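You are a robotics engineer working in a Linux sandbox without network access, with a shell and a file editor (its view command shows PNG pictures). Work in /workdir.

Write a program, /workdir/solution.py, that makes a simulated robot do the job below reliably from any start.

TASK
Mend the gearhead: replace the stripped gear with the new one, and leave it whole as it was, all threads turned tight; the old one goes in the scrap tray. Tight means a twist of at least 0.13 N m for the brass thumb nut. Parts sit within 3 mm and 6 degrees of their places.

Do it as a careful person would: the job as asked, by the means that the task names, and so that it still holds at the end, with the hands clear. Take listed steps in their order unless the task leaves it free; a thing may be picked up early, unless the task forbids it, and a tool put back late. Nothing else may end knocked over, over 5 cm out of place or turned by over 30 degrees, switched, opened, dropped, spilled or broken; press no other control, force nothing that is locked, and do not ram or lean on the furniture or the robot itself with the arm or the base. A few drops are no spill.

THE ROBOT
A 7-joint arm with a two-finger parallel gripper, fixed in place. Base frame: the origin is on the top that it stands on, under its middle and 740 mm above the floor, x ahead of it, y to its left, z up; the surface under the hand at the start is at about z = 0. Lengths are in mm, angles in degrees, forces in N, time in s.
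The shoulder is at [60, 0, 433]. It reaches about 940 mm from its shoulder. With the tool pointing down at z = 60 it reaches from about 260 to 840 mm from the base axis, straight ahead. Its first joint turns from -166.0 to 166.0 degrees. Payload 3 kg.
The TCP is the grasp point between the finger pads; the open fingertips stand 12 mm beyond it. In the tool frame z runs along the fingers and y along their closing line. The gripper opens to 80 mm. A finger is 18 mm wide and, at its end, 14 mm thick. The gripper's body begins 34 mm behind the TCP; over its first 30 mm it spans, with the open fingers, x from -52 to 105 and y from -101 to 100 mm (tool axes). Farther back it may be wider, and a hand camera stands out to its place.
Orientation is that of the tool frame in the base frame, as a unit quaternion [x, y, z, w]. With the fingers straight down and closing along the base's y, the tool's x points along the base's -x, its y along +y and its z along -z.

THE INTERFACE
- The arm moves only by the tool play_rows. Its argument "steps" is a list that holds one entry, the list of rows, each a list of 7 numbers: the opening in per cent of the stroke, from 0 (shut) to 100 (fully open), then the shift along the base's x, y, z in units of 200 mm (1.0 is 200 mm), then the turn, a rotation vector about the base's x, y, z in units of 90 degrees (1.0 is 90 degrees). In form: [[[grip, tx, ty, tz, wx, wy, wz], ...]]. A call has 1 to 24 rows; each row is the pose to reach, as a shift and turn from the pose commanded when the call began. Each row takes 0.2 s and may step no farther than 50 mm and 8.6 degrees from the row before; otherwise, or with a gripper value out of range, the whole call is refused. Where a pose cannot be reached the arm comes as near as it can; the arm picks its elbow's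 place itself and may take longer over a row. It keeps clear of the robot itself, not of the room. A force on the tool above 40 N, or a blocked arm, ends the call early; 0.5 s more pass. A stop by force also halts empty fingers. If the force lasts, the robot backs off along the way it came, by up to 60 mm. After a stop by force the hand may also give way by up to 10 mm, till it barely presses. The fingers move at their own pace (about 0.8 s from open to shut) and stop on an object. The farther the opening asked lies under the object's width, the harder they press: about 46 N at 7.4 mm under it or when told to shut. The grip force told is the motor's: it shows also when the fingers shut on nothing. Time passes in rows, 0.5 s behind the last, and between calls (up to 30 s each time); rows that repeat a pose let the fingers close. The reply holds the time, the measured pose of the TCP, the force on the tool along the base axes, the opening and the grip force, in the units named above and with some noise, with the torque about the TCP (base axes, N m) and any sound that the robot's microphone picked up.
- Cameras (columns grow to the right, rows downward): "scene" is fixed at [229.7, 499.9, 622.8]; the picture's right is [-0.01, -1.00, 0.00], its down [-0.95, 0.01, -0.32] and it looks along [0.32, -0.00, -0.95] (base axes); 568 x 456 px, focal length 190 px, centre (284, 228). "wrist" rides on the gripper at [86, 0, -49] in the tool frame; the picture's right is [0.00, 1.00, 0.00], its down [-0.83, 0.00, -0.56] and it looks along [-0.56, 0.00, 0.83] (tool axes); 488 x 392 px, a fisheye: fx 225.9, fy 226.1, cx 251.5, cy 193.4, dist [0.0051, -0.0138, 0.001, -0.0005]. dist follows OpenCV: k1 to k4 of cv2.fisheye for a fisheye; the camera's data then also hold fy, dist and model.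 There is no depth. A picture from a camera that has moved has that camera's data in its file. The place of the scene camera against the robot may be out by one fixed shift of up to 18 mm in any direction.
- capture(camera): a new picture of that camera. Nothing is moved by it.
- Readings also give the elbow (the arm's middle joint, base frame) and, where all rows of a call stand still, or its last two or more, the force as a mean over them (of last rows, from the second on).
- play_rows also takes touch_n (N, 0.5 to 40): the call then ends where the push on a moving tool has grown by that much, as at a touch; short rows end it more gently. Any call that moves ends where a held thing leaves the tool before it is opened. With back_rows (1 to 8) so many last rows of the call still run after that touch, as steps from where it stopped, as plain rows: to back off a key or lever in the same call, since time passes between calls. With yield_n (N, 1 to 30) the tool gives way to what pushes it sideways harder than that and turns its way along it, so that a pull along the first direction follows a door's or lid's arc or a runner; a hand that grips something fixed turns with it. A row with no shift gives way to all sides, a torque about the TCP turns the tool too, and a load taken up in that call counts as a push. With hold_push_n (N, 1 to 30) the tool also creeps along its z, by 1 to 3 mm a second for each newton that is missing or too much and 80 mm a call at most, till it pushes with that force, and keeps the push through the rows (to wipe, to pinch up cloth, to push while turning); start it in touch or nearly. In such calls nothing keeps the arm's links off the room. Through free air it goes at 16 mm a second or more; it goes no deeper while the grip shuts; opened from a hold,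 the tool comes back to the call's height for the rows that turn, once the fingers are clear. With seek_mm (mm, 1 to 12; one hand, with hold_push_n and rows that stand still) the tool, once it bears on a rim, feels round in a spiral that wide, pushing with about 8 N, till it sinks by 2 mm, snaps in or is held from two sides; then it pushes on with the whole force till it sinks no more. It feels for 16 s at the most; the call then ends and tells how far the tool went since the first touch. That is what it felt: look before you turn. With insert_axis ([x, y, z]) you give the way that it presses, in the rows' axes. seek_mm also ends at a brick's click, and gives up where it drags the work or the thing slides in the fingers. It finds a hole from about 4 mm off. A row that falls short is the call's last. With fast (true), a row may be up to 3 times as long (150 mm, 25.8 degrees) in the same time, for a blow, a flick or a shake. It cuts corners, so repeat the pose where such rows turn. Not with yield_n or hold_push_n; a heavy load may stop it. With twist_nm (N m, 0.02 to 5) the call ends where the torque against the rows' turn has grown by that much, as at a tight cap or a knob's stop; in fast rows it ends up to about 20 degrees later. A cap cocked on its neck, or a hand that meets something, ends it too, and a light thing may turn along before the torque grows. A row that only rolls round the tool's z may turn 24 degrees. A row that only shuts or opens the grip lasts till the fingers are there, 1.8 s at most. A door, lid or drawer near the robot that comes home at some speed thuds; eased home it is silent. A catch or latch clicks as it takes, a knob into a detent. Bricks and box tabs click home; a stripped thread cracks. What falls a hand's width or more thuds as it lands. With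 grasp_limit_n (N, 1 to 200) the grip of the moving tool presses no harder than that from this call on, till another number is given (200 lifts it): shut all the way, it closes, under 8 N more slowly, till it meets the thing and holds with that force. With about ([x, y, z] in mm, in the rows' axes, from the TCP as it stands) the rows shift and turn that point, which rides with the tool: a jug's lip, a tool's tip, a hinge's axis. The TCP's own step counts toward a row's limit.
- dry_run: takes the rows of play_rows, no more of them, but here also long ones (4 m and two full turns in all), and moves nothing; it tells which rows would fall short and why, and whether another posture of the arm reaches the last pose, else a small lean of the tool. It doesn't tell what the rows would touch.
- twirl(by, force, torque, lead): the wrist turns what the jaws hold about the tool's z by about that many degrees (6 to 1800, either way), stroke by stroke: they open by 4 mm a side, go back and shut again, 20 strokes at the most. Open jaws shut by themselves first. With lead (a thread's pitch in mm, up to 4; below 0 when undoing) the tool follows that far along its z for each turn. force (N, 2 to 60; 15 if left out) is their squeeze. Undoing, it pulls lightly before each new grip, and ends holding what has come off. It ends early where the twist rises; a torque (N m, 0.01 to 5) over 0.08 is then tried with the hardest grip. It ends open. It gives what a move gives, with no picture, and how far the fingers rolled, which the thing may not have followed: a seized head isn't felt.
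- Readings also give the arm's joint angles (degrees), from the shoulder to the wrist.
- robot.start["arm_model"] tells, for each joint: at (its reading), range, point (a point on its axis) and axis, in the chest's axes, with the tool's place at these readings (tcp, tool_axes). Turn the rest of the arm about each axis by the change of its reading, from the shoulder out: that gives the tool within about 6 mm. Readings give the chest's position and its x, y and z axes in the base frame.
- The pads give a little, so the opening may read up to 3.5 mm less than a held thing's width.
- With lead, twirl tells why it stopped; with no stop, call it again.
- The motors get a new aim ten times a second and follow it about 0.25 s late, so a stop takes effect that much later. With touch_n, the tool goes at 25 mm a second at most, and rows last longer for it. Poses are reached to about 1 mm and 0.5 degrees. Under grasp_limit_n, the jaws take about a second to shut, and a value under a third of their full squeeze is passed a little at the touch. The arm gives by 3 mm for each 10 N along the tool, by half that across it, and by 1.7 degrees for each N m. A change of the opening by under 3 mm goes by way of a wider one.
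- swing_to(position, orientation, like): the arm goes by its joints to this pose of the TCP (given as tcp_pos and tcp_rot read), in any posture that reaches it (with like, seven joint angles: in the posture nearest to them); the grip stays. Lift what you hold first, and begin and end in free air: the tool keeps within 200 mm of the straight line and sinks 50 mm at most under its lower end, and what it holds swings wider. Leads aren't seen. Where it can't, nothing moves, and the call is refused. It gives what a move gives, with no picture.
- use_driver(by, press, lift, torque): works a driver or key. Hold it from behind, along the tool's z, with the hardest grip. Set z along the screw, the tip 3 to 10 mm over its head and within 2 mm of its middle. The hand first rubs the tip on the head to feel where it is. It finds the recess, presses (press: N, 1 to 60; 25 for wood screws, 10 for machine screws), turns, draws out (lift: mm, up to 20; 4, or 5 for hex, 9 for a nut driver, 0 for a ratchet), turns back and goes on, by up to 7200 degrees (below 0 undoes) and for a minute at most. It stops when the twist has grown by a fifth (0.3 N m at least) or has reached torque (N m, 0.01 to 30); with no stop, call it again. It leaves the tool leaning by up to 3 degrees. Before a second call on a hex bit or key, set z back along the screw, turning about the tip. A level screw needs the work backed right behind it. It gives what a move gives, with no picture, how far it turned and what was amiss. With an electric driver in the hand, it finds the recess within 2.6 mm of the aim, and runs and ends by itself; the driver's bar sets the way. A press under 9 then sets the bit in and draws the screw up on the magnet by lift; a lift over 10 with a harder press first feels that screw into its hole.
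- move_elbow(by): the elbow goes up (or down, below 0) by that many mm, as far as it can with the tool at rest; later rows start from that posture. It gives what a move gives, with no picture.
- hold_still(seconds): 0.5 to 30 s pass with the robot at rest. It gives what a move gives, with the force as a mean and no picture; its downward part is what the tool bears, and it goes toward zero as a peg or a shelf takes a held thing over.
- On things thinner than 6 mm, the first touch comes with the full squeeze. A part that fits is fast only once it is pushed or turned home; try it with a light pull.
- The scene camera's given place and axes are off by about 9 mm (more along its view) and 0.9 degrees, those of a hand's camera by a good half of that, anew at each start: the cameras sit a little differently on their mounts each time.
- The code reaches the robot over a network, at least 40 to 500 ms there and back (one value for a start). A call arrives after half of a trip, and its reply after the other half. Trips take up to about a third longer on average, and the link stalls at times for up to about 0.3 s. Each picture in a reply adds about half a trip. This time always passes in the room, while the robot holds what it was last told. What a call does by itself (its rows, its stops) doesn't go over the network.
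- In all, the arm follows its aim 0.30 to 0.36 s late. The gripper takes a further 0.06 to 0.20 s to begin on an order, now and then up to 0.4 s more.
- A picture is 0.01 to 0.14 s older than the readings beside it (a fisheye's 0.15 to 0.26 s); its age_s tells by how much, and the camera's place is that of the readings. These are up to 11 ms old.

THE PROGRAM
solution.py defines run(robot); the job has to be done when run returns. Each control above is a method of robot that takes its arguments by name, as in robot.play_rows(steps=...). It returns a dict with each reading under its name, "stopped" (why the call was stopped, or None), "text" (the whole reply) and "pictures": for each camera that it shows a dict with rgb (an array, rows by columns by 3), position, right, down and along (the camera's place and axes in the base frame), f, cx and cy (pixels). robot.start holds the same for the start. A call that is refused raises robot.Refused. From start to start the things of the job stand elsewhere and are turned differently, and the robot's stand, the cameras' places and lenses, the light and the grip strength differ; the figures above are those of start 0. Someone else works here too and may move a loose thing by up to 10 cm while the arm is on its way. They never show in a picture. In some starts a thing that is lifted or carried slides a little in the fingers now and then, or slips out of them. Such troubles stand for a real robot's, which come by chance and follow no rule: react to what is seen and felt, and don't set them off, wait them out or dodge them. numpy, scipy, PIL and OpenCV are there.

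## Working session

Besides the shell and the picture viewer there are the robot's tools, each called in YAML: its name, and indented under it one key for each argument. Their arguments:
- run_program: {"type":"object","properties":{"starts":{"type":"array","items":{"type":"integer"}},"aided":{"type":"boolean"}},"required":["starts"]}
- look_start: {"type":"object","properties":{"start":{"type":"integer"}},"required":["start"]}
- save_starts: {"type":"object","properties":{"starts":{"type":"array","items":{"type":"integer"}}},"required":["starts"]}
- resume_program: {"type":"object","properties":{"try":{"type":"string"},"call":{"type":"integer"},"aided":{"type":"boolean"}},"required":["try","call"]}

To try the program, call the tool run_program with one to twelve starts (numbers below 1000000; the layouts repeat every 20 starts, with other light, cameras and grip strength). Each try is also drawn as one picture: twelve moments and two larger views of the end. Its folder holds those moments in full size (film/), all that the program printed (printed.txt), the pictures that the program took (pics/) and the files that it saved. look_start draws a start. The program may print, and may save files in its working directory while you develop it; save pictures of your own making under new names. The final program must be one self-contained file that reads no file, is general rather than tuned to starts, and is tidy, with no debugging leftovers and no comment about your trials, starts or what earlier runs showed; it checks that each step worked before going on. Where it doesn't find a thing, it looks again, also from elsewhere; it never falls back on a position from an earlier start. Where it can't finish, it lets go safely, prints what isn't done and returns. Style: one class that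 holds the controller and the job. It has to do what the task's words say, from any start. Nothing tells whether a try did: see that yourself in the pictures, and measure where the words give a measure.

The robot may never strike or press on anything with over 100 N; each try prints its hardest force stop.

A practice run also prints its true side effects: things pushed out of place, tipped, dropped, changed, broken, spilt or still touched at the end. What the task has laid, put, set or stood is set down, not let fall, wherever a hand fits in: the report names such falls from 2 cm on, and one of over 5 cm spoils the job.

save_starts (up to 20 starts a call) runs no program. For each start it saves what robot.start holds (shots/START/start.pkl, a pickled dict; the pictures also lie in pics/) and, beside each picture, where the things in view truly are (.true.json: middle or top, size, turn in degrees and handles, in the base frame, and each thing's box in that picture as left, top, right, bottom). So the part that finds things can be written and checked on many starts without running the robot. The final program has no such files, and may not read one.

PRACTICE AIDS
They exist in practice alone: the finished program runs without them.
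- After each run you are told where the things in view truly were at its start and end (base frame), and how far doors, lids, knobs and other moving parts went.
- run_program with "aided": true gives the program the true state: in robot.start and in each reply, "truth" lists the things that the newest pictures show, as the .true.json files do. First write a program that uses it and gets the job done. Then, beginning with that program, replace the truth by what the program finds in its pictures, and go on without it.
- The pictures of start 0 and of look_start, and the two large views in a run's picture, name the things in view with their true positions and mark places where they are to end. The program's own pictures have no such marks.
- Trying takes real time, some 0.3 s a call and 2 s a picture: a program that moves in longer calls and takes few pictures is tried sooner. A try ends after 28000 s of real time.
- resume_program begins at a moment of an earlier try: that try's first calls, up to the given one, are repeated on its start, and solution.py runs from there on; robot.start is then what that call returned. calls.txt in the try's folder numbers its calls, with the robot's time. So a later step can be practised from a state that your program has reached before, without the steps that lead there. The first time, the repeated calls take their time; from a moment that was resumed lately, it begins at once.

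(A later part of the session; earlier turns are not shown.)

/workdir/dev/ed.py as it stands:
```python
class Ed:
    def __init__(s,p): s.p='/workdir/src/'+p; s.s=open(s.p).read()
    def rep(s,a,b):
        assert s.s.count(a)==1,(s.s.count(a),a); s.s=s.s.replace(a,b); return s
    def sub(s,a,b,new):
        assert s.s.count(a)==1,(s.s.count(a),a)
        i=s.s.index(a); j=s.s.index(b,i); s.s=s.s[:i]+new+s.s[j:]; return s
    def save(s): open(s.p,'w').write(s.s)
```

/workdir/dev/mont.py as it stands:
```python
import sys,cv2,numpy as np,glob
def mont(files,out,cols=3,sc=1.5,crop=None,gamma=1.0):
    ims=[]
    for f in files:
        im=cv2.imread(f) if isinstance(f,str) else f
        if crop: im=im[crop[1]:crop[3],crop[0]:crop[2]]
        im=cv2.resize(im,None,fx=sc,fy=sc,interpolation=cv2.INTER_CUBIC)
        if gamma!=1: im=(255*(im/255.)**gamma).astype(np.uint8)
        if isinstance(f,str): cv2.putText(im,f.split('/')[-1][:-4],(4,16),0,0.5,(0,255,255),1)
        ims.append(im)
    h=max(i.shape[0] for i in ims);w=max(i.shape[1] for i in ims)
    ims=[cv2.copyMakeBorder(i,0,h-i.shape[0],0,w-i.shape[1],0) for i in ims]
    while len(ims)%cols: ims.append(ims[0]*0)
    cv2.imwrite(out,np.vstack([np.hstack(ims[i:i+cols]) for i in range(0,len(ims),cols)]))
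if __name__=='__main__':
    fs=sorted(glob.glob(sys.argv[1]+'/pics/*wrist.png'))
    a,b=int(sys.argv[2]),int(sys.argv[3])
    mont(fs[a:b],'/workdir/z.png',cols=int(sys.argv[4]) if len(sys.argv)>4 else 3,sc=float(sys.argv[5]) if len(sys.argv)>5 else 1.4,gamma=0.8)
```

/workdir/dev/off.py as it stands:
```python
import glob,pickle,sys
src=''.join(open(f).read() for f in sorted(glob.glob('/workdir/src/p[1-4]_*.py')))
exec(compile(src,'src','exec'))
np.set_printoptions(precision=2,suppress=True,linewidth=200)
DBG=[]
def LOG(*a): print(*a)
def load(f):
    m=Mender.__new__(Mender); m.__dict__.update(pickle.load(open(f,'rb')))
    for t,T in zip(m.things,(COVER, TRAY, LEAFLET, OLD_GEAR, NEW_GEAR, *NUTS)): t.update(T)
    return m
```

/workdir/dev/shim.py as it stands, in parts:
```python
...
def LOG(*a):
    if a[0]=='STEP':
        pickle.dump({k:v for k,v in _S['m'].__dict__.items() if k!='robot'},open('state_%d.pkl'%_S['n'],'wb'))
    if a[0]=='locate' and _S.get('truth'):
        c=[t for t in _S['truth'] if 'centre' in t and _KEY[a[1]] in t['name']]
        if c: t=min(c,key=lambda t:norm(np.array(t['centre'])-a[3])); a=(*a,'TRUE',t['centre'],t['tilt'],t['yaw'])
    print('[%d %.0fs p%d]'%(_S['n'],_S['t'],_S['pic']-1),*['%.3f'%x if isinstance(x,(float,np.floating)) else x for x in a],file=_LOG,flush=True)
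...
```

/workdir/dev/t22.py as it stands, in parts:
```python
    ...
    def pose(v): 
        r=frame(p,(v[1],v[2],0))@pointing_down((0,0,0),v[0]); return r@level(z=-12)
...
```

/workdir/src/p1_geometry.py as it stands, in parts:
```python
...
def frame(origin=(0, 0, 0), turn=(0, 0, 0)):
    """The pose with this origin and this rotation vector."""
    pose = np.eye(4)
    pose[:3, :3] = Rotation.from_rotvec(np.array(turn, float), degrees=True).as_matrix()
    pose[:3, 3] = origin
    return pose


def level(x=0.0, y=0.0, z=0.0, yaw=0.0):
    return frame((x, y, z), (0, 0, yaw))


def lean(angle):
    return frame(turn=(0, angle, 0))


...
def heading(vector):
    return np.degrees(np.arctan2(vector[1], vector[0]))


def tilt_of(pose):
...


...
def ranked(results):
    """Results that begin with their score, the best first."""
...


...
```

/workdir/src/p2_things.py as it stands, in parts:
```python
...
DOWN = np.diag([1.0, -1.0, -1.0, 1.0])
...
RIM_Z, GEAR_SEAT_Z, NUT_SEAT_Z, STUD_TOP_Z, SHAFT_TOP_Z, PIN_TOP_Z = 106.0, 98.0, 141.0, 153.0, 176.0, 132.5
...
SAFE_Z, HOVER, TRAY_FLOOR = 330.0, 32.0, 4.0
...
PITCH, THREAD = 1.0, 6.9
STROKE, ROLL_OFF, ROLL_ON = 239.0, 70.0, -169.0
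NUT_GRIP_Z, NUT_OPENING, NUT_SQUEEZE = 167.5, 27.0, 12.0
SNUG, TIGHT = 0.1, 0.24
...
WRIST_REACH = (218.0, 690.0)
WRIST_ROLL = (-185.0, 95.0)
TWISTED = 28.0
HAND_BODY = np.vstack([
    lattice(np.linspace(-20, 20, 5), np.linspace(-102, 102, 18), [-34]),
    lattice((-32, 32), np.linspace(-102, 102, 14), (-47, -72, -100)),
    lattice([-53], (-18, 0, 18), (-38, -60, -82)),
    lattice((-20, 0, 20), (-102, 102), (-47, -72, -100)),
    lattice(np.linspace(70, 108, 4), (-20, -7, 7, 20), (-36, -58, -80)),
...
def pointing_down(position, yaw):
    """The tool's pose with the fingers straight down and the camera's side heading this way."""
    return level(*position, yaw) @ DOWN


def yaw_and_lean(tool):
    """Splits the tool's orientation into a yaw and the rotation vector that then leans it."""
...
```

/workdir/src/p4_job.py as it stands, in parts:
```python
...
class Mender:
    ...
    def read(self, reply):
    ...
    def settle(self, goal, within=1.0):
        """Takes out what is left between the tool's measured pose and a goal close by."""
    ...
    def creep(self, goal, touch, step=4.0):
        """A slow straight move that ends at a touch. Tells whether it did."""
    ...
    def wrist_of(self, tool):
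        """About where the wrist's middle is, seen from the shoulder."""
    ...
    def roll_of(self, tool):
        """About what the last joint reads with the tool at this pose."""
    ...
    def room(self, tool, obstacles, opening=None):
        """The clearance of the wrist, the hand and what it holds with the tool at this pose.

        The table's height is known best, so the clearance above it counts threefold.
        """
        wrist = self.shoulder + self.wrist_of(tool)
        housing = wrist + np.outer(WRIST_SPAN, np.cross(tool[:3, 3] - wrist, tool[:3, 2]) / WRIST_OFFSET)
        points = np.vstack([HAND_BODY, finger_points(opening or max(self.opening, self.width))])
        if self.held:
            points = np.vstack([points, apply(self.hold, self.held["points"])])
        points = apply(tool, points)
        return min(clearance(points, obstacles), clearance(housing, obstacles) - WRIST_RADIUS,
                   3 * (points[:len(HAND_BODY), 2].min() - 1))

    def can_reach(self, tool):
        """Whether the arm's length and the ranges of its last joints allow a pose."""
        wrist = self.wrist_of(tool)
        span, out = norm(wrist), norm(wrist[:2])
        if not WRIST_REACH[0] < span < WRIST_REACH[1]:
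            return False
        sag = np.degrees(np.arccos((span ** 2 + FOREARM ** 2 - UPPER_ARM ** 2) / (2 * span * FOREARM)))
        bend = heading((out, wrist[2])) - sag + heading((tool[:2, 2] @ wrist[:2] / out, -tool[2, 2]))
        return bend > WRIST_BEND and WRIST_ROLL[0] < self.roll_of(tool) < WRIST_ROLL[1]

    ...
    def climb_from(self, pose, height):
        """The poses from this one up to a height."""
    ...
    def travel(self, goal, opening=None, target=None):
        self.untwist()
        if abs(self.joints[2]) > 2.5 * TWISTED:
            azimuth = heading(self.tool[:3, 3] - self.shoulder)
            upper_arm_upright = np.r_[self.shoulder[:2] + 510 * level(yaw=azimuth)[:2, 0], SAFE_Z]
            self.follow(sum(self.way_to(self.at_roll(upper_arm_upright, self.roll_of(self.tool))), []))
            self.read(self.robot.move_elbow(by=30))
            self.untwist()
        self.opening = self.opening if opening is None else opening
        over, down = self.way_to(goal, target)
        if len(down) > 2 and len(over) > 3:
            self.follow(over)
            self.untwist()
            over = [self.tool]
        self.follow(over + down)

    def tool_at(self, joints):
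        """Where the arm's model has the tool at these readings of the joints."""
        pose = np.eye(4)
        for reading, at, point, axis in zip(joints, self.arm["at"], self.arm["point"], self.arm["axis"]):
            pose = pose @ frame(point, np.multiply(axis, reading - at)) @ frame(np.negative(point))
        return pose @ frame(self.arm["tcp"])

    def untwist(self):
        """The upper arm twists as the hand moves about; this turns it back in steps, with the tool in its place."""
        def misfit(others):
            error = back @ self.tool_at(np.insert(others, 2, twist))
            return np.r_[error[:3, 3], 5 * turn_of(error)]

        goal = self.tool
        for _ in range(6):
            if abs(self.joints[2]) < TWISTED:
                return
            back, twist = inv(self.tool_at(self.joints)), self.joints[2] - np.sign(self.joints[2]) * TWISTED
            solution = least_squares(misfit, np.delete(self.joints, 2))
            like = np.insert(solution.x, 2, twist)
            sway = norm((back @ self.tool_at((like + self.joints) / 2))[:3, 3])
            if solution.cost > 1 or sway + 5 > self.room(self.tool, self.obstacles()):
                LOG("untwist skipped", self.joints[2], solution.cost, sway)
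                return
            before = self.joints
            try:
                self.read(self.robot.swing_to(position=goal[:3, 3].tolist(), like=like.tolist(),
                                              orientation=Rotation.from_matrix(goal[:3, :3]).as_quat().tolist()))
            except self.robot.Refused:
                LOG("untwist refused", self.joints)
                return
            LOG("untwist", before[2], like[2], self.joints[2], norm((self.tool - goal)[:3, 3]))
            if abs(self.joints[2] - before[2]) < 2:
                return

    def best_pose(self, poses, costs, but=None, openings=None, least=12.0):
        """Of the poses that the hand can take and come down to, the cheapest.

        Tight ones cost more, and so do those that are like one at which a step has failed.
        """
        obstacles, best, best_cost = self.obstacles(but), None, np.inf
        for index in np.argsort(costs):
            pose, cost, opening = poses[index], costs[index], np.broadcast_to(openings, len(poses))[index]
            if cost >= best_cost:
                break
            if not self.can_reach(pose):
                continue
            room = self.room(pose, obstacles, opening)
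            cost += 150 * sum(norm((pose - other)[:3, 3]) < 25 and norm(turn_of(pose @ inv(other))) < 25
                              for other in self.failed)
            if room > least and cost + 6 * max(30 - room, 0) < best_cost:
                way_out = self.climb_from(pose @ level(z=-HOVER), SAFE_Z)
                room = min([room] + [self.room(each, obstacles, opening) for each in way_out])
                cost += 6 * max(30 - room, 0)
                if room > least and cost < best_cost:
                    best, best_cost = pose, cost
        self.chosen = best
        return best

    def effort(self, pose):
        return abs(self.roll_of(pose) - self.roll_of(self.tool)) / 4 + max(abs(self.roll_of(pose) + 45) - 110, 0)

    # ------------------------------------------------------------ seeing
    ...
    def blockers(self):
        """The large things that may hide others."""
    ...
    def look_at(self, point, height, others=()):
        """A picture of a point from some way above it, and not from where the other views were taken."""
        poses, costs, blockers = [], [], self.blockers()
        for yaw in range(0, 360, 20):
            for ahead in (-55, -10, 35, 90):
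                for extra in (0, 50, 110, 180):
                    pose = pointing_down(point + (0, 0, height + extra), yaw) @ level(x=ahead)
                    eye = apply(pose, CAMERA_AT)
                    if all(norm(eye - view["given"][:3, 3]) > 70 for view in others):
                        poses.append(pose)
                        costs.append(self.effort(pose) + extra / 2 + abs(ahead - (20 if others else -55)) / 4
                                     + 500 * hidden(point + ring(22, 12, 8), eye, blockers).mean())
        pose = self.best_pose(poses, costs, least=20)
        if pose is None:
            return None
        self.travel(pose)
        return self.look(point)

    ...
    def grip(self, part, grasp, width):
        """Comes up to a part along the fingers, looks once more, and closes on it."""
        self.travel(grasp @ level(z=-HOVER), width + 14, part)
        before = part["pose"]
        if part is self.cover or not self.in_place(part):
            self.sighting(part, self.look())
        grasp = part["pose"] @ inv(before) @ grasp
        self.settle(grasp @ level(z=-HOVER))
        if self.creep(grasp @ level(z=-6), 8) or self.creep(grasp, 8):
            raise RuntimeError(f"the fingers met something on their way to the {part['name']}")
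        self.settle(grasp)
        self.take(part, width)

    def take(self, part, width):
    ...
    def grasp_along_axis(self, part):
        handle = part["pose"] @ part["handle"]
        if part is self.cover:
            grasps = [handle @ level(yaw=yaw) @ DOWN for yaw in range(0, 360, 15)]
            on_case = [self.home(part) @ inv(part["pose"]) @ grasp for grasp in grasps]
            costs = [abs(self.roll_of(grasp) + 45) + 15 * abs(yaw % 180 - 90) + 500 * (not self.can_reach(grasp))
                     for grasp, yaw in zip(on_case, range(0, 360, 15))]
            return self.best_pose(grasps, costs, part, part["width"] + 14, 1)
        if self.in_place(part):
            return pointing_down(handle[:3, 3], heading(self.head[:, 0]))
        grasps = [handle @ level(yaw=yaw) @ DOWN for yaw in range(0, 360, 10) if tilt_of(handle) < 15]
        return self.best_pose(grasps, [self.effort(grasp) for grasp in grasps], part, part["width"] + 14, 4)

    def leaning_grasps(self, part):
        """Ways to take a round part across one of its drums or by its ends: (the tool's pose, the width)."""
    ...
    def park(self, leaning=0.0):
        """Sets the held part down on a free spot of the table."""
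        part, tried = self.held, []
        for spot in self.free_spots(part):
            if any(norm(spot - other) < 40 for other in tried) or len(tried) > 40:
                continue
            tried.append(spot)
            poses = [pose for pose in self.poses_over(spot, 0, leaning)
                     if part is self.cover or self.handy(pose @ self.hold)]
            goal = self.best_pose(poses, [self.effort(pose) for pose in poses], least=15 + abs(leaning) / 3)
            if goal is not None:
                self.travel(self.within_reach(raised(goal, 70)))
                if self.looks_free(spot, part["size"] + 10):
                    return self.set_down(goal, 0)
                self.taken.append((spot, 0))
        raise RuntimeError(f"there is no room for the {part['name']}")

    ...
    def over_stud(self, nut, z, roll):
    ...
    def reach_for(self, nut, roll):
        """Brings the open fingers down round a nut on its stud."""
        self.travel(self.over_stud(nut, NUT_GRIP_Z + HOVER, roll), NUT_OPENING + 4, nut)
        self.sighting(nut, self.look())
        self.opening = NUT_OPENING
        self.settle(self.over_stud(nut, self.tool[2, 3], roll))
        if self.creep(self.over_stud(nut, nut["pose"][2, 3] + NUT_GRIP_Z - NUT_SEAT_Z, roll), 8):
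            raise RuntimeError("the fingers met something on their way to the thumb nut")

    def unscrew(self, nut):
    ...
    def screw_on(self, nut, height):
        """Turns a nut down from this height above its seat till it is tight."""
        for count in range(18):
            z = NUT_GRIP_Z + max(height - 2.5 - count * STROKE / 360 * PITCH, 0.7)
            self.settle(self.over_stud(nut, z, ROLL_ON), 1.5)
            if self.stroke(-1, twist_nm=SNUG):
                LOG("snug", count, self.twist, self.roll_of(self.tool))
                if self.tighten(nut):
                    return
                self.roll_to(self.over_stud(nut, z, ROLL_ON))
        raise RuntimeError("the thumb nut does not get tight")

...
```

```bash
cd /workdir && python3 - <<'E'
import sys; sys.path.insert(0,'dev')
from ed import Ed
e=Ed('p4_job.py')
e.sub('''        self.untwist()
        if abs(self.joints[2]) > 2.5 * TWISTED:''','''        self.opening = self.opening if opening is None else opening''','''        self.untwist()
        if abs(self.joints[2]) > 2.5 * TWISTED or abs(self.joints[4]) > 85:
            self.straighten()
''')
e.rep('''        pose = np.eye(4)
        for reading, at, point, axis in zip(''','''        pose = frame(self.robot.start["chest position"])
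        for reading, at, point, axis in zip(''')
e.rep('''        return pose @ frame(self.arm["tcp"])
''','''        pose = pose @ frame(self.arm["tcp"])
        pose[:3, :3] = pose[:3, :3] @ Rotation.from_quat(self.robot.start["tcp_rot"]).as_matrix()
        return pose

    def swing(self, goal, like):
        """Goes to a pose by the joints, in the posture nearest to the given one. Tells whether it could."""
        try:
            self.read(self.robot.swing_to(position=goal[:3, 3].tolist(), like=list(like),
                                          orientation=Rotation.from_matrix(goal[:3, :3]).as_quat().tolist()))
        except self.robot.Refused as e:
            LOG("swing refused", self.joints, str(e)[:200])
            return False
        return True

    def straighten(self):
        """Swings a flipped wrist or a badly twisted upper arm back into the usual posture, high above the table."""
        obstacles, azimuth = self.obstacles(), heading(self.tool[:3, 3] - self.shoulder)
        least = min(self.room(self.tool, obstacles) - 8, 25)
        roll = np.clip(self.roll_of(self.tool), -150, 60)
        for aside in (0, -20, 20):
            for upper_arm, elbow in ((0, 130), (-15, 135), (10, 110), (-10, 115), (20, 120)):
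                like = [azimuth + aside, upper_arm, 0, elbow, 0, 180 - upper_arm - elbow, roll]
                way = [self.tool_at(joints) for joints in np.linspace(self.joints, like, 16)]
                LOG("straighten", self.joints, like, min(self.room(pose, obstacles) for pose in way), least)
                if all(self.room(pose, obstacles) > least for pose in way) and self.swing(way[-1], like):
                    return
''')
e.sub('''            if solution.cost > 1 or sway + 5 > self.room(self.tool, self.obstacles()):''','''    def best_pose(''','''            before = self.joints[2]
            if solution.cost > 1 or sway + 5 > self.room(self.tool, self.obstacles()):
                LOG("untwist skipped", self.joints[2], solution.cost, sway)
                return
            if not self.swing(goal, like) or abs(self.joints[2] - before) < 2:
                return

''')
e.rep('''        poses, costs, blockers = [], [], self.blockers()
        for yaw in range(0, 360, 20):''','''        poses, costs, blockers = [], [], self.blockers()
        out = (point - self.shoulder)[:2]
        off_the_base = level(*point, heading(out)) @ lean(np.clip((370 - norm(out)) / 5, 0, 30))
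        for yaw in range(0, 360, 20):''')
e.rep('''pose = pointing_down(point + (0, 0, height + extra), yaw) @ level(x=ahead)''','''pose = off_the_base @ pointing_down((0, 0, height + extra), yaw) @ level(x=ahead)''')
e.rep('''        return abs(self.roll_of(pose) - self.roll_of(self.tool)) / 4 + max(abs(self.roll_of(pose) + 45) - 110, 0)
''','''        """The cost of a pose for the arm: a long roll, or the last joint or the elbow near the end of its range."""
        roll = self.roll_of(pose)
        return (abs(roll - self.roll_of(self.tool)) / 4 + max(abs(roll + 45) - 110, 0)
                + 5 * max(WRIST_REACH[0] + 30 - norm(self.wrist_of(pose)), 0))
''')
e.rep('''        if self.creep(grasp @ level(z=-6), 8) or self.creep(grasp, 8):
            raise RuntimeError(f"the fingers met something on their way to the {part['name']}")
        self.settle(grasp)
        self.take(part, width)
''','''        self.close_in(grasp, part)
        self.take(part, width)

    def close_in(self, grasp, part):
        if self.creep(grasp @ level(z=-6), 8) or self.creep(grasp, 8):
            raise RuntimeError(f"the fingers met something on their way to the {part['name']}")
        self.settle(grasp)
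''')
e.rep('''        if self.creep(self.over_stud(nut, nut["pose"][2, 3] + NUT_GRIP_Z - NUT_SEAT_Z, roll), 8):
            raise RuntimeError("the fingers met something on their way to the thumb nut")
''','''        self.close_in(self.over_stud(nut, nut["pose"][2, 3] + NUT_GRIP_Z - NUT_SEAT_Z, roll), nut)
''')
e.rep("count * STROKE / 360 * PITCH, 0.7)","count * STROKE / 360 * PITCH, 0.4)")
e.save()
e=Ed('p2_things.py'); e.rep('167.5, 27.0','168.0, 27.0').save()
E
cat dev/h4.py; cat runs/027_start61/log.txt | cut -c1-180 | tail -52
```

```text
def HOOK(m):
    print(m.tool[:3,3],m.joints)
    for yaw in range(-180,180,30):
        out=[]
        for z in (60,39):
            g=pointing_down((220,260,z),yaw)
            ps=steps_between(m.tool,level(*m.tool[:3,3])@frame(turn=turn_of(g)),turn=40)+[g]
            r=m.robot._r.dry_run(steps=[m.rows(m.tool,ps,[16]*len(ps))])
            out.append(r['text'][:230].replace('\n',' '))
        print(yaw,round(m.roll_of(g)),round(norm(m.wrist_of(g))),out[1])
    print([k for k in r])
[272 654s p61] stand_up (np.float64(109.99999999999999), array([-18.79,  -6.84,  -0.  ])) 19.600 50.000 17.855
[274 662s p62] sighting thumb nut 0.821 [-54.93 440.65   9.8 ] [0.25 0.75 0.  ]
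[280 671s p63]   TRUE in hand thumb nut [-4.9  0.3 10.8] 90
[280 671s p63] TROUBLE there is no room for the thumb nut
[282 679s p63] untwist 34.300 6.300 9.800 0.224
[283 684s p63]   TRUE in hand thumb nut [-5.1 -0.2 12.1] 62
[284 689s p63]   TRUE in hand thumb nut [-4.5  0.5 11.8] 70
[285 689s p64] park [164.7  624.52   0.  ] 0 96
[287 693s p64] set_down 0.126
[289 696s p64] STEP tighten the first thumb nut
[289 696s p64] untwist skipped -35.600 0.000 23.688
[292 700s p65] untwist -37.600 -9.600 -10.000 0.361
[294 702s p66]   results [(0.73, 90)]
[294 702s p66] locate thumb nut 0.730 [171.51 623.53   9.8 ] 90.000 TRUE [160.0, 624.0, 10.0] 90 -89.000
[294 702s p66] stand_up (np.float64(-177.50000000000003), array([  0.87, -19.98,   0.  ])) 19.600 50.000 39.625
[296 706s p67] sighting thumb nut 0.801 [170.64 623.78   9.8 ] [-0.88  0.25  0.  ]
[303 716s p68]   TRUE in hand thumb nut [-5.5  0.1 10. ] 90
[303 716s p68] TROUBLE there is no room for the thumb nut
[305 724s p68] untwist -29.800 -1.800 -2.300 0.424
[306 726s p68]   TRUE in hand thumb nut [-6.1  0.5 10.7] 70
[307 726s p69] park [164.7  624.52   0.  ] 0 96
[309 730s p69] set_down 0.344
[311 733s p69] STEP tighten the first thumb nut
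[315 738s p71]   results [(0.75, 90)]
[315 738s p71] locate thumb nut 0.749 [172.29 623.34   9.8 ] 90.000 TRUE [160.0, 624.0, 10.0] 90 -90.000
[315 738s p71] stand_up (np.float64(180.0), array([ -0., -20.,  -0.])) 19.600 50.000 39.625
[317 742s p72] sighting thumb nut 0.817 [171.67 623.34   9.8 ] [-0.62  0.    0.  ]
[323 750s p73]   TRUE in hand thumb nut [-5.1  0.5  9.5] 90
[323 750s p73] TROUBLE there is no room for the thumb nut
[325 758s p73]   TRUE in hand thumb nut [-5.1  0.   9.6] 70
[326 758s p74] park [164.7  624.52   0.  ] 0 96
[328 762s p74] set_down 0.023
[330 765s p74] STEP tighten the first thumb nut
[334 770s p76]   results [(0.74, 90)]
[334 770s p76] locate thumb nut 0.743 [173.11 623.66   9.8 ] 90.000 TRUE [161.0, 624.0, 10.0] 90 -90.000
[334 770s p76] stand_up (np.float64(180.0), array([ -0., -20.,  -0.])) 19.600 50.000 39.625
[336 774s p77] sighting thumb nut 0.808 [172.36 623.66   9.8 ] [-0.75  0.    0.  ]
[343 784s p78]   TRUE in hand thumb nut [-4.3 -0.8 10.2] 90
[343 784s p78] TROUBLE there is no room for the thumb nut
[345 793s p78]   TRUE in hand thumb nut [-5.  -0.4 10.2] 71
[346 793s p79] park [164.7  624.52   0.  ] 0 96
[348 797s p79] set_down 0.171
[350 800s p79] STEP tighten the first thumb nut
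[354 804s p81]   results [(0.74, 90)]
[354 804s p81] locate thumb nut 0.737 [173.69 625.11   9.8 ] 90.000 TRUE [162.0, 626.0, 10.0] 90 -90.000
[354 804s p81] stand_up (np.float64(180.0), array([ -0., -20.,  -0.])) 19.600 50.000 39.625
[356 808s p82] sighting thumb nut 0.812 [173.07 625.36   9.8 ] [-0.62  0.25  0.  ]
[362 817s p83]   TRUE in hand thumb nut [-6.  -0.4 10. ] 90
[362 817s p83] TROUBLE there is no room for the thumb nut
[364 824s p83]   TRUE in hand thumb nut [-6.5  0.3  9.6] 70
[365 824s p84] park [164.7  624.52   0.  ] 0 96
[367 828s p84] set_down 0.270
```

```bash
cd /workdir && python3 - <<'E'
import sys; sys.path.insert(0,'dev')
from ed import Ed
e=Ed('p4_job.py')
e.rep("3 * (points[:len(HAND_BODY), 2].min() - 1))","5 * (points[:len(HAND_BODY), 2].min() - 2))")
e.rep("counts threefold","counts fivefold")
e.rep("least=15 + abs(leaning) / 3","least=15 + abs(leaning) / 10")
e.save()
E
grep -n -A14 'STEP put the stripped' runs/027_start61/log.txt | cut -c1-170 | head -40; echo; grep -v -e 'TRUE in' -e untwist runs/027_start78/log.txt | cut -c1-170 | tail -22; echo;  grep -v -e 'TRUE in' -e untwist runs/027_start62/log.txt | grep -B6 -A6 'met something'| cut -c1-170; ls runs/027_start61/state* runs/027_start78/state* | tr '\n' ' '
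```

```text
48:[130 350s p25] STEP put the stripped gear in the scrap tray
49-[134 356s p27]   at home 0.554 [-0.5  -0.   -0.88]
50-[134 356s p27]   results [(0.56, 0), (0.59, 0), (0.51, 8)]
51-[134 356s p27] locate stripped gear 0.594 [269.22 442.77  98.  ] 0.000 TRUE [269.0, 444.0, 115.0] 0 -90.000
52-[142 376s p28]   TRUE in hand stripped gear [-0.9  0.  18.7] 0
53-[144 381s p28]   TRUE in hand stripped gear [ 14.9  27.1 188.2] 41
54-[144 381s p28] TROUBLE the stripped gear has left the fingers
55:[146 385s p28] STEP put the stripped gear in the scrap tray
56-[150 391s p30]   results [(0.75, 139)]
57-[150 391s p30] locate stripped gear 0.748 [286.18 706.33   9.9 ] 41.000 TRUE [277.0, 713.0, 22.0] 41 -90.000
58-[150 391s p30] STEP fit the new gear
59-[154 401s p32]   results [(0.78, 0)]
60-[154 401s p32] locate new gear 0.779 [379.04 392.02   0.  ] 0.000 TRUE [378.0, 393.0, 17.0] 0 160.000
61-[154 401s p32] stand_up (np.float64(180.0), array([ 0. , 27.5,  0. ])) 18.000 27.500 7.178
62-[158 422s p33] sighting new gear 0.846 [377.79 392.77   0.  ] [-1.25  0.75  0.  ]
63-[164 432s p34]   TRUE in hand new gear [-4.5  0.8 20.4] 1
64-[165 438s p34]   TRUE in hand new gear [-5.1  0.2 21. ] 7
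65-[166 440s p34]   TRUE in hand new gear [-4.5 -0.1 20.9] 2
66-[167 442s p34] untwist 35.800 7.800 6.500 0.224
67-[169 444s p35] park [-45.3  444.52   0.  ] 0 17
68-[171 448s p35] set_down -0.227
69-[177 456s p37]   results [(0.79, 0)]

[121 369s p22] DROP stripped gear [-245.   10.  211.]
[122 374s p22] TROUBLE the stripped gear has left the fingers
[124 379s p22] STEP put the stripped gear in the scrap tray
[128 385s p24]   results [(0.55, 139), (0.51, 145)]
[128 385s p24] locate stripped gear 0.546 [ 642.65 -336.64    5.9 ] 41.000 TRUE [634.0, -334.0, 17.0] 0 -160.000
[128 385s p24] TROUBLE the stripped gear lies where the hand cannot take it
[129 393s p24] STEP put the stripped gear in the scrap tray
[133 398s p26]   results [(0.67, 0), (0.6, 2)]
[133 398s p26] locate stripped gear 0.670 [ 633.51 -335.05    0.  ] 0.000 TRUE [634.0, -334.0, 17.0] 0 -160.000
[133 398s p26] TROUBLE the stripped gear lies where the hand cannot take it
[134 416s p26] STEP put the stripped gear in the scrap tray
[138 421s p28]   results [(0.67, 0), (0.61, 0)]
[138 421s p28] locate stripped gear 0.668 [ 633.84 -334.96    0.  ] 0.000 TRUE [634.0, -334.0, 17.0] 0 -160.000
[138 421s p28] TROUBLE the stripped gear lies where the hand cannot take it
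[139 440s p28] STEP put the stripped gear in the scrap tray
[143 446s p30]   results [(0.67, 0), (0.61, 2)]
[143 446s p30] locate stripped gear 0.667 [ 633.67 -334.96    0.  ] 0.000 TRUE [634.0, -334.0, 17.0] 0 -160.000
[143 446s p30] TROUBLE the stripped gear lies where the hand cannot take it
[144 464s p30] STEP put the stripped gear in the scrap tray
[148 470s p32]   results [(0.68, 0), (0.61, 2)]
[148 470s p32] locate stripped gear 0.676 [ 633.51 -335.12    0.  ] 0.000 TRUE [634.0, -334.0, 17.0] 0 -160.000
[148 470s p32] TROUBLE the stripped gear lies where the hand cannot take it

[193 484s p63] locate cover 0.197 [ 582.99 -290.79    1.72] 4.343 TRUE [380.0, -268.0, 160.0] 21 -177.000
[197 492s p65] locate cover 0.319 [ 382.53 -269.91  105.79] 5.973 TRUE [380.0, -268.0, 160.0] 21 -177.000
[199 495s p66] locate cover 0.412 [ 379.45 -266.17  126.01] 11.779 TRUE [380.0, -268.0, 160.0] 21 -177.000
[203 502s p68] locate cover 0.327 [ 381.41 -266.8   101.27] 12.729 TRUE [380.0, -268.0, 160.0] 21 -177.000
[205 505s p69] locate cover 0.463 [ 374.84 -269.01  131.74] 13.216 TRUE [380.0, -268.0, 160.0] 21 -177.000
[211 522s p72] sighting cover 0.401 [ 374.78 -271.24  133.17] [-0.59  0.12  0.1 ]
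[214 528s p72] TROUBLE the fingers met something on their way to the cover
[215 530s p72] STEP take off the cover
[219 537s p74] locate cover 0.941 [ 380.22 -270.85  106.  ] 0.000 TRUE [380.0, -271.0, 130.0] 0 180.000
[222 546s p75] sighting cover 0.769 [ 379.97 -271.27  106.  ] [-0.24 -0.42  0.  ]
[233 565s p77] park [679.66 -60.38   0.  ] 0 93
[235 570s p77] set_down -0.273
[237 573s p77] STEP put the stripped gear in the scrap tray
runs/027_start61/state_0.pkl runs/027_start61/state_112.pkl runs/027_start61/state_13.pkl runs/027_start61/state_130.pkl runs/027_start61/state_146.pkl runs/027_start61/state_150.pkl runs/027_start61/state_199.pkl runs/027_start61/state_230.pkl runs/027_start61/state_246.pkl runs/027_start61/state_289.pkl runs/027_start61/state_311.pkl runs/027_start61/state_330.pkl runs/027_start61/state_350.pkl runs/027_start61/state_36.pkl runs/027_start61/state_54.pkl runs/027_start61/state_66.pkl runs/027_start61/state_85.pkl runs/027_start78/state_0.pkl runs/027_start78/state_103.pkl runs/027_start78/state_107.pkl runs/027_start78/state_124.pkl runs/027_start78/state_129.pkl runs/027_start78/state_13.pkl runs/027_start78/state_134.pkl runs/027_start78/state_139.pkl runs/027_start78/state_144.pkl runs/027_start78/state_38.pkl runs/027_start78/state_61.pkl runs/027_start78/state_89.pkl 
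```

```bash
cd /workdir && cat > dev/t26.py <<'E'
exec(open('dev/off.py').read())
m=load('runs/027_start78/state_134.pkl')
g=m.old_gear; print(g['pose'][:3,3],(inv(m.head)@g['pose'])[:3,3], m.head[:3,3],heading(m.head[:,0]))
for t in m.things: print(t['name'] if 'name' in t else 'leaflet',(inv(m.head)@t['pose'])[:3,3],heading((inv(m.head)@t['pose'])[:,0]))
h=g['pose']@g['handle']; ob=m.obstacles(g)
for yaw in range(0,360,20):
    p=h@level(yaw=yaw)@DOWN
    print(round(heading((inv(m.head)@p)[:,0])),m.can_reach(p),round(m.roll_of(p)),round(norm(m.wrist_of(p))),round(m.room(p,ob,32),1),round(min(m.room(e,ob,32) for e in m.climb_from(p@level(z=-HOVER),SAFE_Z)),1),int(np.argmin([m.room(p,[o],32) for o in ob])),len(ob))
m=load('runs/027_start61/state_150.pkl')
g=m.old_gear; print((inv(m.tray['pose'])@g['pose'])[:3,3],heading((inv(m.tray['pose'])@g['pose'])[:,2]),tilt_of(g['pose']))
ob=m.obstacles(g)
R=ranked((m.room(p,ob,w+14),m.can_reach(p),w,yaw_and_lean(p)) for p,w in m.leaning_grasps(g))
print(len(R)); [print(r) for r in R[:8]]
E
python3 dev/t26.py
```

```text
[ 633.51 -335.05    0.  ] [-154.46   15.03    0.  ] [ 479.03 -320.13    0.  ] -179.95672962445116
cover [  27.96 -178.34    0.07] -29.777544485397048
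tray [-243.97   40.18    0.  ] 179.95672962445116
leaflet [ 53.52 251.69   0.  ] 4.343480942382346
stripped gear [-154.46   15.03    0.  ] 179.95672962445116
new gear [ 231.92 -108.18    0.  ] 179.95672962445116
thumb nut [-150.05  -87.63    1.5 ] 1.054552610144372
thumb nut [-105.29 -282.72    1.  ] 48.38438630037687
180 False -210 607 4.0 13.0 20 31
-160 False 130 607 -3.4 13.0 21 31
-140 False 110 607 -4.0 1.0 21 31
-120 True 90 607 -24.0 -5.0 5 31
-100 True 70 607 -26.2 -5.0 5 31
-80 True 50 607 -26.2 -5.0 5 31
-60 True 30 607 -13.0 -5.0 5 31
-40 True 10 607 -8.3 -3.0 5 31
-20 True -10 607 -30.7 -3.0 5 31
0 True -30 607 -30.3 -3.0 5 31
20 True -50 607 -17.3 -3.0 5 31
40 True -70 607 -4.0 1.0 21 31
60 True -90 607 -24.0 -5.0 5 31
80 True -110 607 -26.2 -5.0 5 31
100 True -130 607 -26.2 -5.0 5 31
120 True -150 607 -13.0 -5.0 5 31
140 True -170 607 -4.0 8.0 21 31
160 False -190 607 -3.4 13.0 21 31
[28.81 23.52  9.9 ] 59.99999999999999 41.00000000000002
80
(np.float64(-2.9889316788920723), False, 44.4, (np.float64(149.99999999999997), array([-10.  , -17.32,  -0.  ])))
(np.float64(-2.9889316788920723), False, 44.4, (np.float64(-30.00000000000003), array([-10.  , -17.32,  -0.  ])))
(np.float64(-3.0882349891944614), False, 44.4, (np.float64(-30.000000000000025), array([-11.25, -19.49,  -0.  ])))
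(np.float64(-3.1710450397351053), False, 44.4, (np.float64(-30.000000000000036), array([-16.25, -28.15,  -0.  ])))
(np.float64(-3.2011425913574385), False, 44.4, (np.float64(-30.00000000000003), array([-17.5 , -30.31,  -0.  ])))
(np.float64(-3.308443430140642), False, 44.4, (np.float64(-30.00000000000003), array([ -8.75, -15.16,  -0.  ])))
(np.float64(-3.3084434301407555), False, 44.4, (np.float64(149.99999999999997), array([ -8.75, -15.16,  -0.  ])))
(np.float64(-3.459458175251484), False, 18.0, (np.float64(-30.000000000000036), array([-15.  , -25.98,  -0.  ])))
```

```bash
cd /workdir && for d in runs/01[4]* runs/020* runs/022* runs/025*; do if [ -f $d/log.txt ] && ! grep -q DROP $d/log.txt; then grep -B2 -A4 'left the fingers' $d/log.txt | grep -e 'left the' -e locate -e 'TRUE in' | head -4 | cut -c1-150 | sed "s|^|${d#runs/} |"; fi; done
```

```text
014_start11 [74 232s p13]   TRUE in hand cover [  1.9 -23.6  24.6] 0
014_start11 [76 237s p13]   TRUE in hand cover [  9.7  74.2 141.5] 173
014_start11 [76 237s p13] TROUBLE the cover has left the fingers
014_start11 [82 247s p15] locate cover 0.110 [337.54 283.62   2.49] 7.685 []
014_start13 [67 225s p10]   TRUE in hand thumb nut [ 0.1  0.1 14. ] 1
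014_start13 [69 231s p10]   TRUE in hand thumb nut [49.  16.9 84.6] 90
014_start13 [69 231s p10] TROUBLE the thumb nut has left the fingers
014_start13 [75 240s p12] locate thumb nut 0.642 [333.15 323.11   9.8 ] 90.000 [(np.float64(0.642), 90), (np.float64(0.642), 90), (np.float64(0.61), 78), (np.floa
014_start2 [80 266s p15]   TRUE in hand cover [127.  -57.4  92.9] 4
014_start2 [80 266s p15] TROUBLE the cover has left the fingers
014_start2 [86 280s p17] locate cover 0.372 [ 329.68 -104.05    5.15] 5.934 []
014_start2 [92 299s p20] locate cover 0.950 [ 330.07 -101.55    3.64] 2.755 []
020_start15 [64 213s p10]   TRUE in hand thumb nut [ 0.1 -0.3 13.8] 1
020_start15 [66 216s p10]   TRUE in hand thumb nut [-50.8  17.8 111.6] 90
020_start15 [66 216s p10] TROUBLE the thumb nut has left the fingers
020_start15 [72 226s p12] locate thumb nut 0.641 [ 44.95 453.83   9.8 ] 90.000 [(np.float64(0.641), 90), (np.float64(0.635), 78), (np.float64(0.539), 90), (np.flo
020_start16 [33 119s p7]   TRUE in hand thumb nut [-1.1  0.7 14.8] 0
020_start16 [35 123s p7]   TRUE in hand thumb nut [43.2 30.2 91.8] 90
020_start16 [35 123s p7] TROUBLE the thumb nut has left the fingers
020_start16 [45 142s p11] locate thumb nut 0.282 [763.84 227.61   9.8 ] 90.000 [(np.float64(0.282), 90), (np.float64(0.279), 78), (np.float64(0.244), 78), (np.flo
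020_start17 [62 207s p10]   TRUE in hand thumb nut [-1.5  0.2 14.5] 1
020_start17 [64 212s p10]   TRUE in hand thumb nut [-17.2  67.8 228.2] 90
020_start17 [64 212s p10] TROUBLE the thumb nut has left the fingers
020_start17 [70 221s p12] locate thumb nut 0.760 [ 79.03 562.98   9.8 ] 90.000 [(np.float64(0.76), 90), (np.float64(0.7), 78), (np.float64(0.621), 90), (np.float6
022_start23 [63 230s p10]   TRUE in hand thumb nut [-1.3 -0.3 14.1] 0
022_start23 [64 231s p10]   TRUE in hand thumb nut [-38.8 -32.  189.7] 111
022_start23 [64 231s p10] TROUBLE the thumb nut has left the fingers
022_start23 [155 422s p35]   TRUE in hand cover [-0.  24.  24.9] 0
025_start23 [70 239s p11]   TRUE in hand thumb nut [36.9 -5.9 25. ] 180
025_start23 [70 239s p11] TROUBLE the thumb nut has left the fingers
025_start23 [76 248s p13] locate thumb nut 0.821 [641.42  72.09  24.  ] 180.000 TRUE [641.0, 71.0, 12.0] 180 109.000
025_start23 [85 268s p15]   TRUE in hand cover [ 1.4 24.1 25. ] 0
025_start28 [67 227s p11]   TRUE in hand thumb nut [ 3.2  0.4 27.3] 0
025_start28 [67 227s p11] TROUBLE the thumb nut has left the fingers
025_start28 [73 237s p13] locate thumb nut 0.838 [585.29 315.1    0.  ] 0.000 TRUE [585.0, 314.0, 12.0] 0 -102.000
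025_start28 [104 303s p19]   TRUE in hand stripped gear [ 1.5  0.6 25.8] 2
025_start30 [76 261s p13]   TRUE in hand cover [ -0.6 -25.6  50.6] 6
025_start30 [76 261s p13] TROUBLE the cover has left the fingers
025_start30 [82 273s p15] locate cover 0.920 [269.14 430.67 106.  ] 0.000 TRUE [269.0, 431.0, 130.0] 0 -90.000
025_start30 [90 293s p17]   TRUE in hand cover [-1.3 24.  24.9] 0
025_start34 [65 220s p11]   TRUE in hand thumb nut [ 0.  -0.5 26.1] 0
025_start34 [65 220s p11] TROUBLE the thumb nut has left the fingers
025_start34 [71 229s p13] locate thumb nut 0.807 [-113.07  583.59    0.  ] 0.000 TRUE [-114.0, 584.0, 12.0] 0 -29.000
025_start34 [235 554s p47]   TRUE in hand thumb nut [-0.5 -0.2 13. ] 0
025_start36 [198 452s p47]   TRUE in hand thumb nut [ 0.5  0.  12.3] 1
025_start36 [199 455s p47]   TRUE in hand thumb nut [-22.4  49.2 206.5] 90
025_start36 [199 455s p47] TROUBLE the thumb nut has left the fingers
025_start36 [205 464s p49] locate thumb nut 0.757 [615.73 209.38   9.8 ] 90.000 TRUE [624.0, 201.0, 10.0] 90 43.000
```

```bash
cd /workdir && python3 - <<'E'
import sys; sys.path.insert(0,'dev')
from ed import Ed
e=Ed('p4_job.py')
e.rep('''    def can_reach(self, tool):
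        """Whether the arm's length and the ranges of its last joints allow a pose."""''','''    def can_reach(self, tool, spare=25):
        """Whether the arm's length and the ranges of its last joints allow a pose, with some roll to spare."""''')
e.rep("WRIST_ROLL[0] < self.roll_of(tool) < WRIST_ROLL[1]","WRIST_ROLL[0] + spare < self.roll_of(tool) < WRIST_ROLL[1] - spare")
e.rep('''            if not self.can_reach(pose):
                continue
            room = self.room(pose, obstacles, opening)
''','''            if not self.can_reach(pose, 0):
                continue
            room = self.room(pose, obstacles, opening)
            cost += 400 * (not self.can_reach(pose))
''')
e.rep('''part, part["width"] + 14, 4)''','''part, part["width"] + 14, 2)''')
e.save()
e=Ed('p2_things.py'); e.rep('WRIST_ROLL = (-185.0, 95.0)','WRIST_ROLL = (-211.0, 121.0)').save()
E
for s in 65 72; do grep -v -e untwist runs/027_start$s/log.txt | grep -A16 'DROP cover' | cut -c1-150; echo; done;  grep -v -e untwist runs/027_start62/log.txt | grep -A6 'DROP cover' | cut -c1-150
```

```text
[175 416s p37] DROP cover [ -45. -299.   96.]
[176 421s p37]   TRUE in hand cover [  0.5 -23.9  72.2] 0
[176 421s p37] TROUBLE the cover has left the fingers
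[178 425s p37] STEP put the cover back
[182 431s p39] locate cover 0.962 [  4.91 442.44   0.16] 0.242 TRUE [5.0, 442.0, 24.0] 0 -45.000
[184 437s p40] sighting cover 0.913 [  4.95 442.85   0.16] [0.04 0.4  0.  ]
[191 448s p41]   TRUE in hand cover [-0.  23.1 25.6] 0
[193 454s p42] slide cover [ 0.23  0.29 -0.02] [ 0.08  0.14 -0.08]
[194 454s p42] DROP cover [ 24.   2. 246.]
[195 457s p42]   TRUE in hand cover [-3.3 36.8 87.9] 29
[195 457s p42] TROUBLE the cover has left the fingers
[197 462s p42] STEP put the cover back
[203 472s p44] locate cover 0.287 [322.2  384.29 105.51] 5.213 TRUE [324.0, 393.0, 158.0] 29 -83.000
[205 474s p45] locate cover 0.270 [324.82 383.39 108.25] 7.861 TRUE [324.0, 393.0, 158.0] 29 -83.000
[211 486s p48] locate cover 0.291 [323.73 397.32 106.75] 9.599 TRUE [324.0, 393.0, 158.0] 29 -83.000
[213 489s p49] locate cover 0.290 [321.75 379.71 113.74] 8.420 TRUE [324.0, 393.0, 158.0] 29 -83.000
[217 495s p51] locate cover 0.341 [340.49 641.06   2.65] 2.953 TRUE [324.0, 393.0, 158.0] 29 -83.000
[219 497s p52] locate cover 0.131 [335.54 542.45   0.37] 3.482 TRUE [324.0, 393.0, 158.0] 29 -83.000
[223 504s p54] locate cover 0.322 [322.51 384.76 106.81] 5.679 TRUE [324.0, 393.0, 158.0] 29 -83.000
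[225 506s p55] locate cover 0.334 [324.46 383.85 106.3 ] 5.926 TRUE [324.0, 393.0, 158.0] 29 -83.000
[231 519s p58] locate cover 0.342 [324.2  385.8  105.61] 8.494 TRUE [324.0, 393.0, 158.0] 29 -83.000
[233 522s p59] locate cover 0.305 [321.2  383.72 106.  ] 0.000 TRUE [324.0, 393.0, 158.0] 29 -83.000
[241 545s p63] locate cover 0.320 [346.04 635.34  -1.75] 5.216 TRUE [324.0, 393.0, 158.0] 29 -83.000
[244 553s p64] locate cover 0.139 [365.45 428.04  -5.7 ] 6.648 TRUE [324.0, 393.0, 158.0] 29 -83.000
[251 568s p67] locate cover 0.249 [353.61 643.42  -0.64] 2.737 TRUE [324.0, 393.0, 158.0] 29 -83.000

[85 287s p15] DROP cover [  32. -120.  281.]
[86 292s p15]   TRUE in hand cover [ 91.7 -70.2 125. ] 28
[86 292s p15] TROUBLE the cover has left the fingers
[88 296s p15] STEP take off the cover
[92 303s p17] locate cover 0.272 [267.45 481.51 106.55] 8.088 TRUE [260.0, 486.0, 156.0] 28 -97.000
[94 306s p18] locate cover 0.264 [267.47 479.64 109.3 ] 10.296 TRUE [260.0, 486.0, 156.0] 28 -97.000
[100 322s p21] locate cover 0.236 [272.62 483.88 106.  ] 0.000 TRUE [260.0, 486.0, 156.0] 28 -97.000
[102 326s p22] locate cover 0.284 [270.95 481.18 110.05] 4.741 TRUE [260.0, 486.0, 156.0] 28 -97.000
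[106 335s p24] locate cover 0.287 [271.14 485.16 105.79] 2.990 TRUE [260.0, 486.0, 156.0] 28 -97.000
[108 338s p25] locate cover 0.280 [273.08 482.   109.96] 5.386 TRUE [260.0, 486.0, 156.0] 28 -97.000
[112 347s p27] locate cover 0.297 [274.31 479.43 114.53] 5.341 TRUE [260.0, 486.0, 156.0] 28 -97.000
[114 350s p28] locate cover 0.266 [272.88 479.52 114.38] 8.143 TRUE [260.0, 486.0, 156.0] 28 -97.000
[120 368s p31] locate cover 0.084 [173.52 604.93   7.08] 7.784 TRUE [260.0, 486.0, 156.0] 28 -97.000
[122 372s p32] locate cover 0.185 [ 54.45 576.19  -5.66] 4.668 TRUE [260.0, 486.0, 156.0] 28 -97.000
[128 390s p35] locate cover 0.101 [208.61 628.69   6.02] 2.857 TRUE [260.0, 486.0, 156.0] 28 -97.000
[130 394s p36] locate cover 0.284 [271.63 481.92 105.52] 7.477 TRUE [260.0, 486.0, 156.0] 28 -97.000
[136 414s p39] locate cover 0.344 [276.73 482.16 104.07] 7.728 TRUE [260.0, 486.0, 156.0] 28 -97.000

[81 252s p13] DROP cover [-36. -13. 280.]
[82 256s p13]   TRUE in hand cover [  9.2  36.6 149.6] 0
[82 256s p13] TROUBLE the cover has left the fingers
[84 259s p13] STEP take off the cover
[88 265s p15] locate cover 0.927 [ 379.19 -269.66  106.  ] 0.000 TRUE [380.0, -270.0, 130.0] 0 180.000
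[90 268s p16] sighting cover 0.904 [ 379.39 -269.71  106.  ] [ 0.2  -0.05  0.  ]
[96 278s p17]   TRUE in hand cover [ -0.1 -24.1  25.9] 0
```

```bash
cd /workdir && python3 - <<'E'
import sys,pickle; sys.path.insert(0,'dev')
from mont import mont
import cv2
ims=[]
for r,idx in (('65',(43,44,45)),('72',(16,17,18))):
    L=pickle.load(open('runs/027_start%s/log.pkl'%r,'rb'))
    for i in idx: ims.append(L[i]['pic']['rgb'][...,::-1].copy())
mont(ims,'z.png',cols=3,sc=1.0,gamma=0.85)
E
cat dev/lib.py | head -30
```

```text
import glob,pickle,json,time,sys
src=''.join(open(f).read() for f in sorted(glob.glob('/workdir/src/p[1-3]_*.py')))
exec(compile(src,'src','exec'))
np.set_printoptions(precision=2,suppress=True,linewidth=200)
sys.path.insert(0,'/workdir/dev')
from mont import mont
def truth_of(L):
    T={}
    for l in L:
        for t in l.get('truth') or []:
            if 'centre' in t or 'top' in t: T.setdefault(t['name'],t)
    return T
def draw(view,thing,pose,sc=3,pad=25):
    im=cv2.resize(np.asarray(view['rgb'])[...,::-1],None,fx=sc,fy=sc,interpolation=cv2.INTER_CUBIC)
    im=(255*(im/255.)**.8).astype(np.uint8)
    if 'drums' in thing:
        e=np.vstack([ring(r,z,int(16+1.4*r)) for r,*zs in thing['drums'] for z in zs]+[ring(3,0),ring(3,thing['drums'][-1][2])])
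        e=e[~hidden(e,apply(inv(pose),camera_pose(view)[:3,3]),[s+(0,0,0,.2) for s in thing['solids']])]
    else: e=visible_edges(view,thing,pose)
    if not len(e): return im[:50,:50]
    uv=project(view,apply(pose,e[:,:3]))
    for u in uv: cv2.circle(im,tuple((((u+.5)*sc-.5)*16).astype(int)),16,(0,255,0),-1,cv2.LINE_AA,4)
    a=np.maximum((uv.min(0)-pad)*sc,0).astype(int); b=((uv.max(0)+pad)*sc).astype(int)
    return im[a[1]:b[1],a[0]:b[0]]
DBG=[]
```

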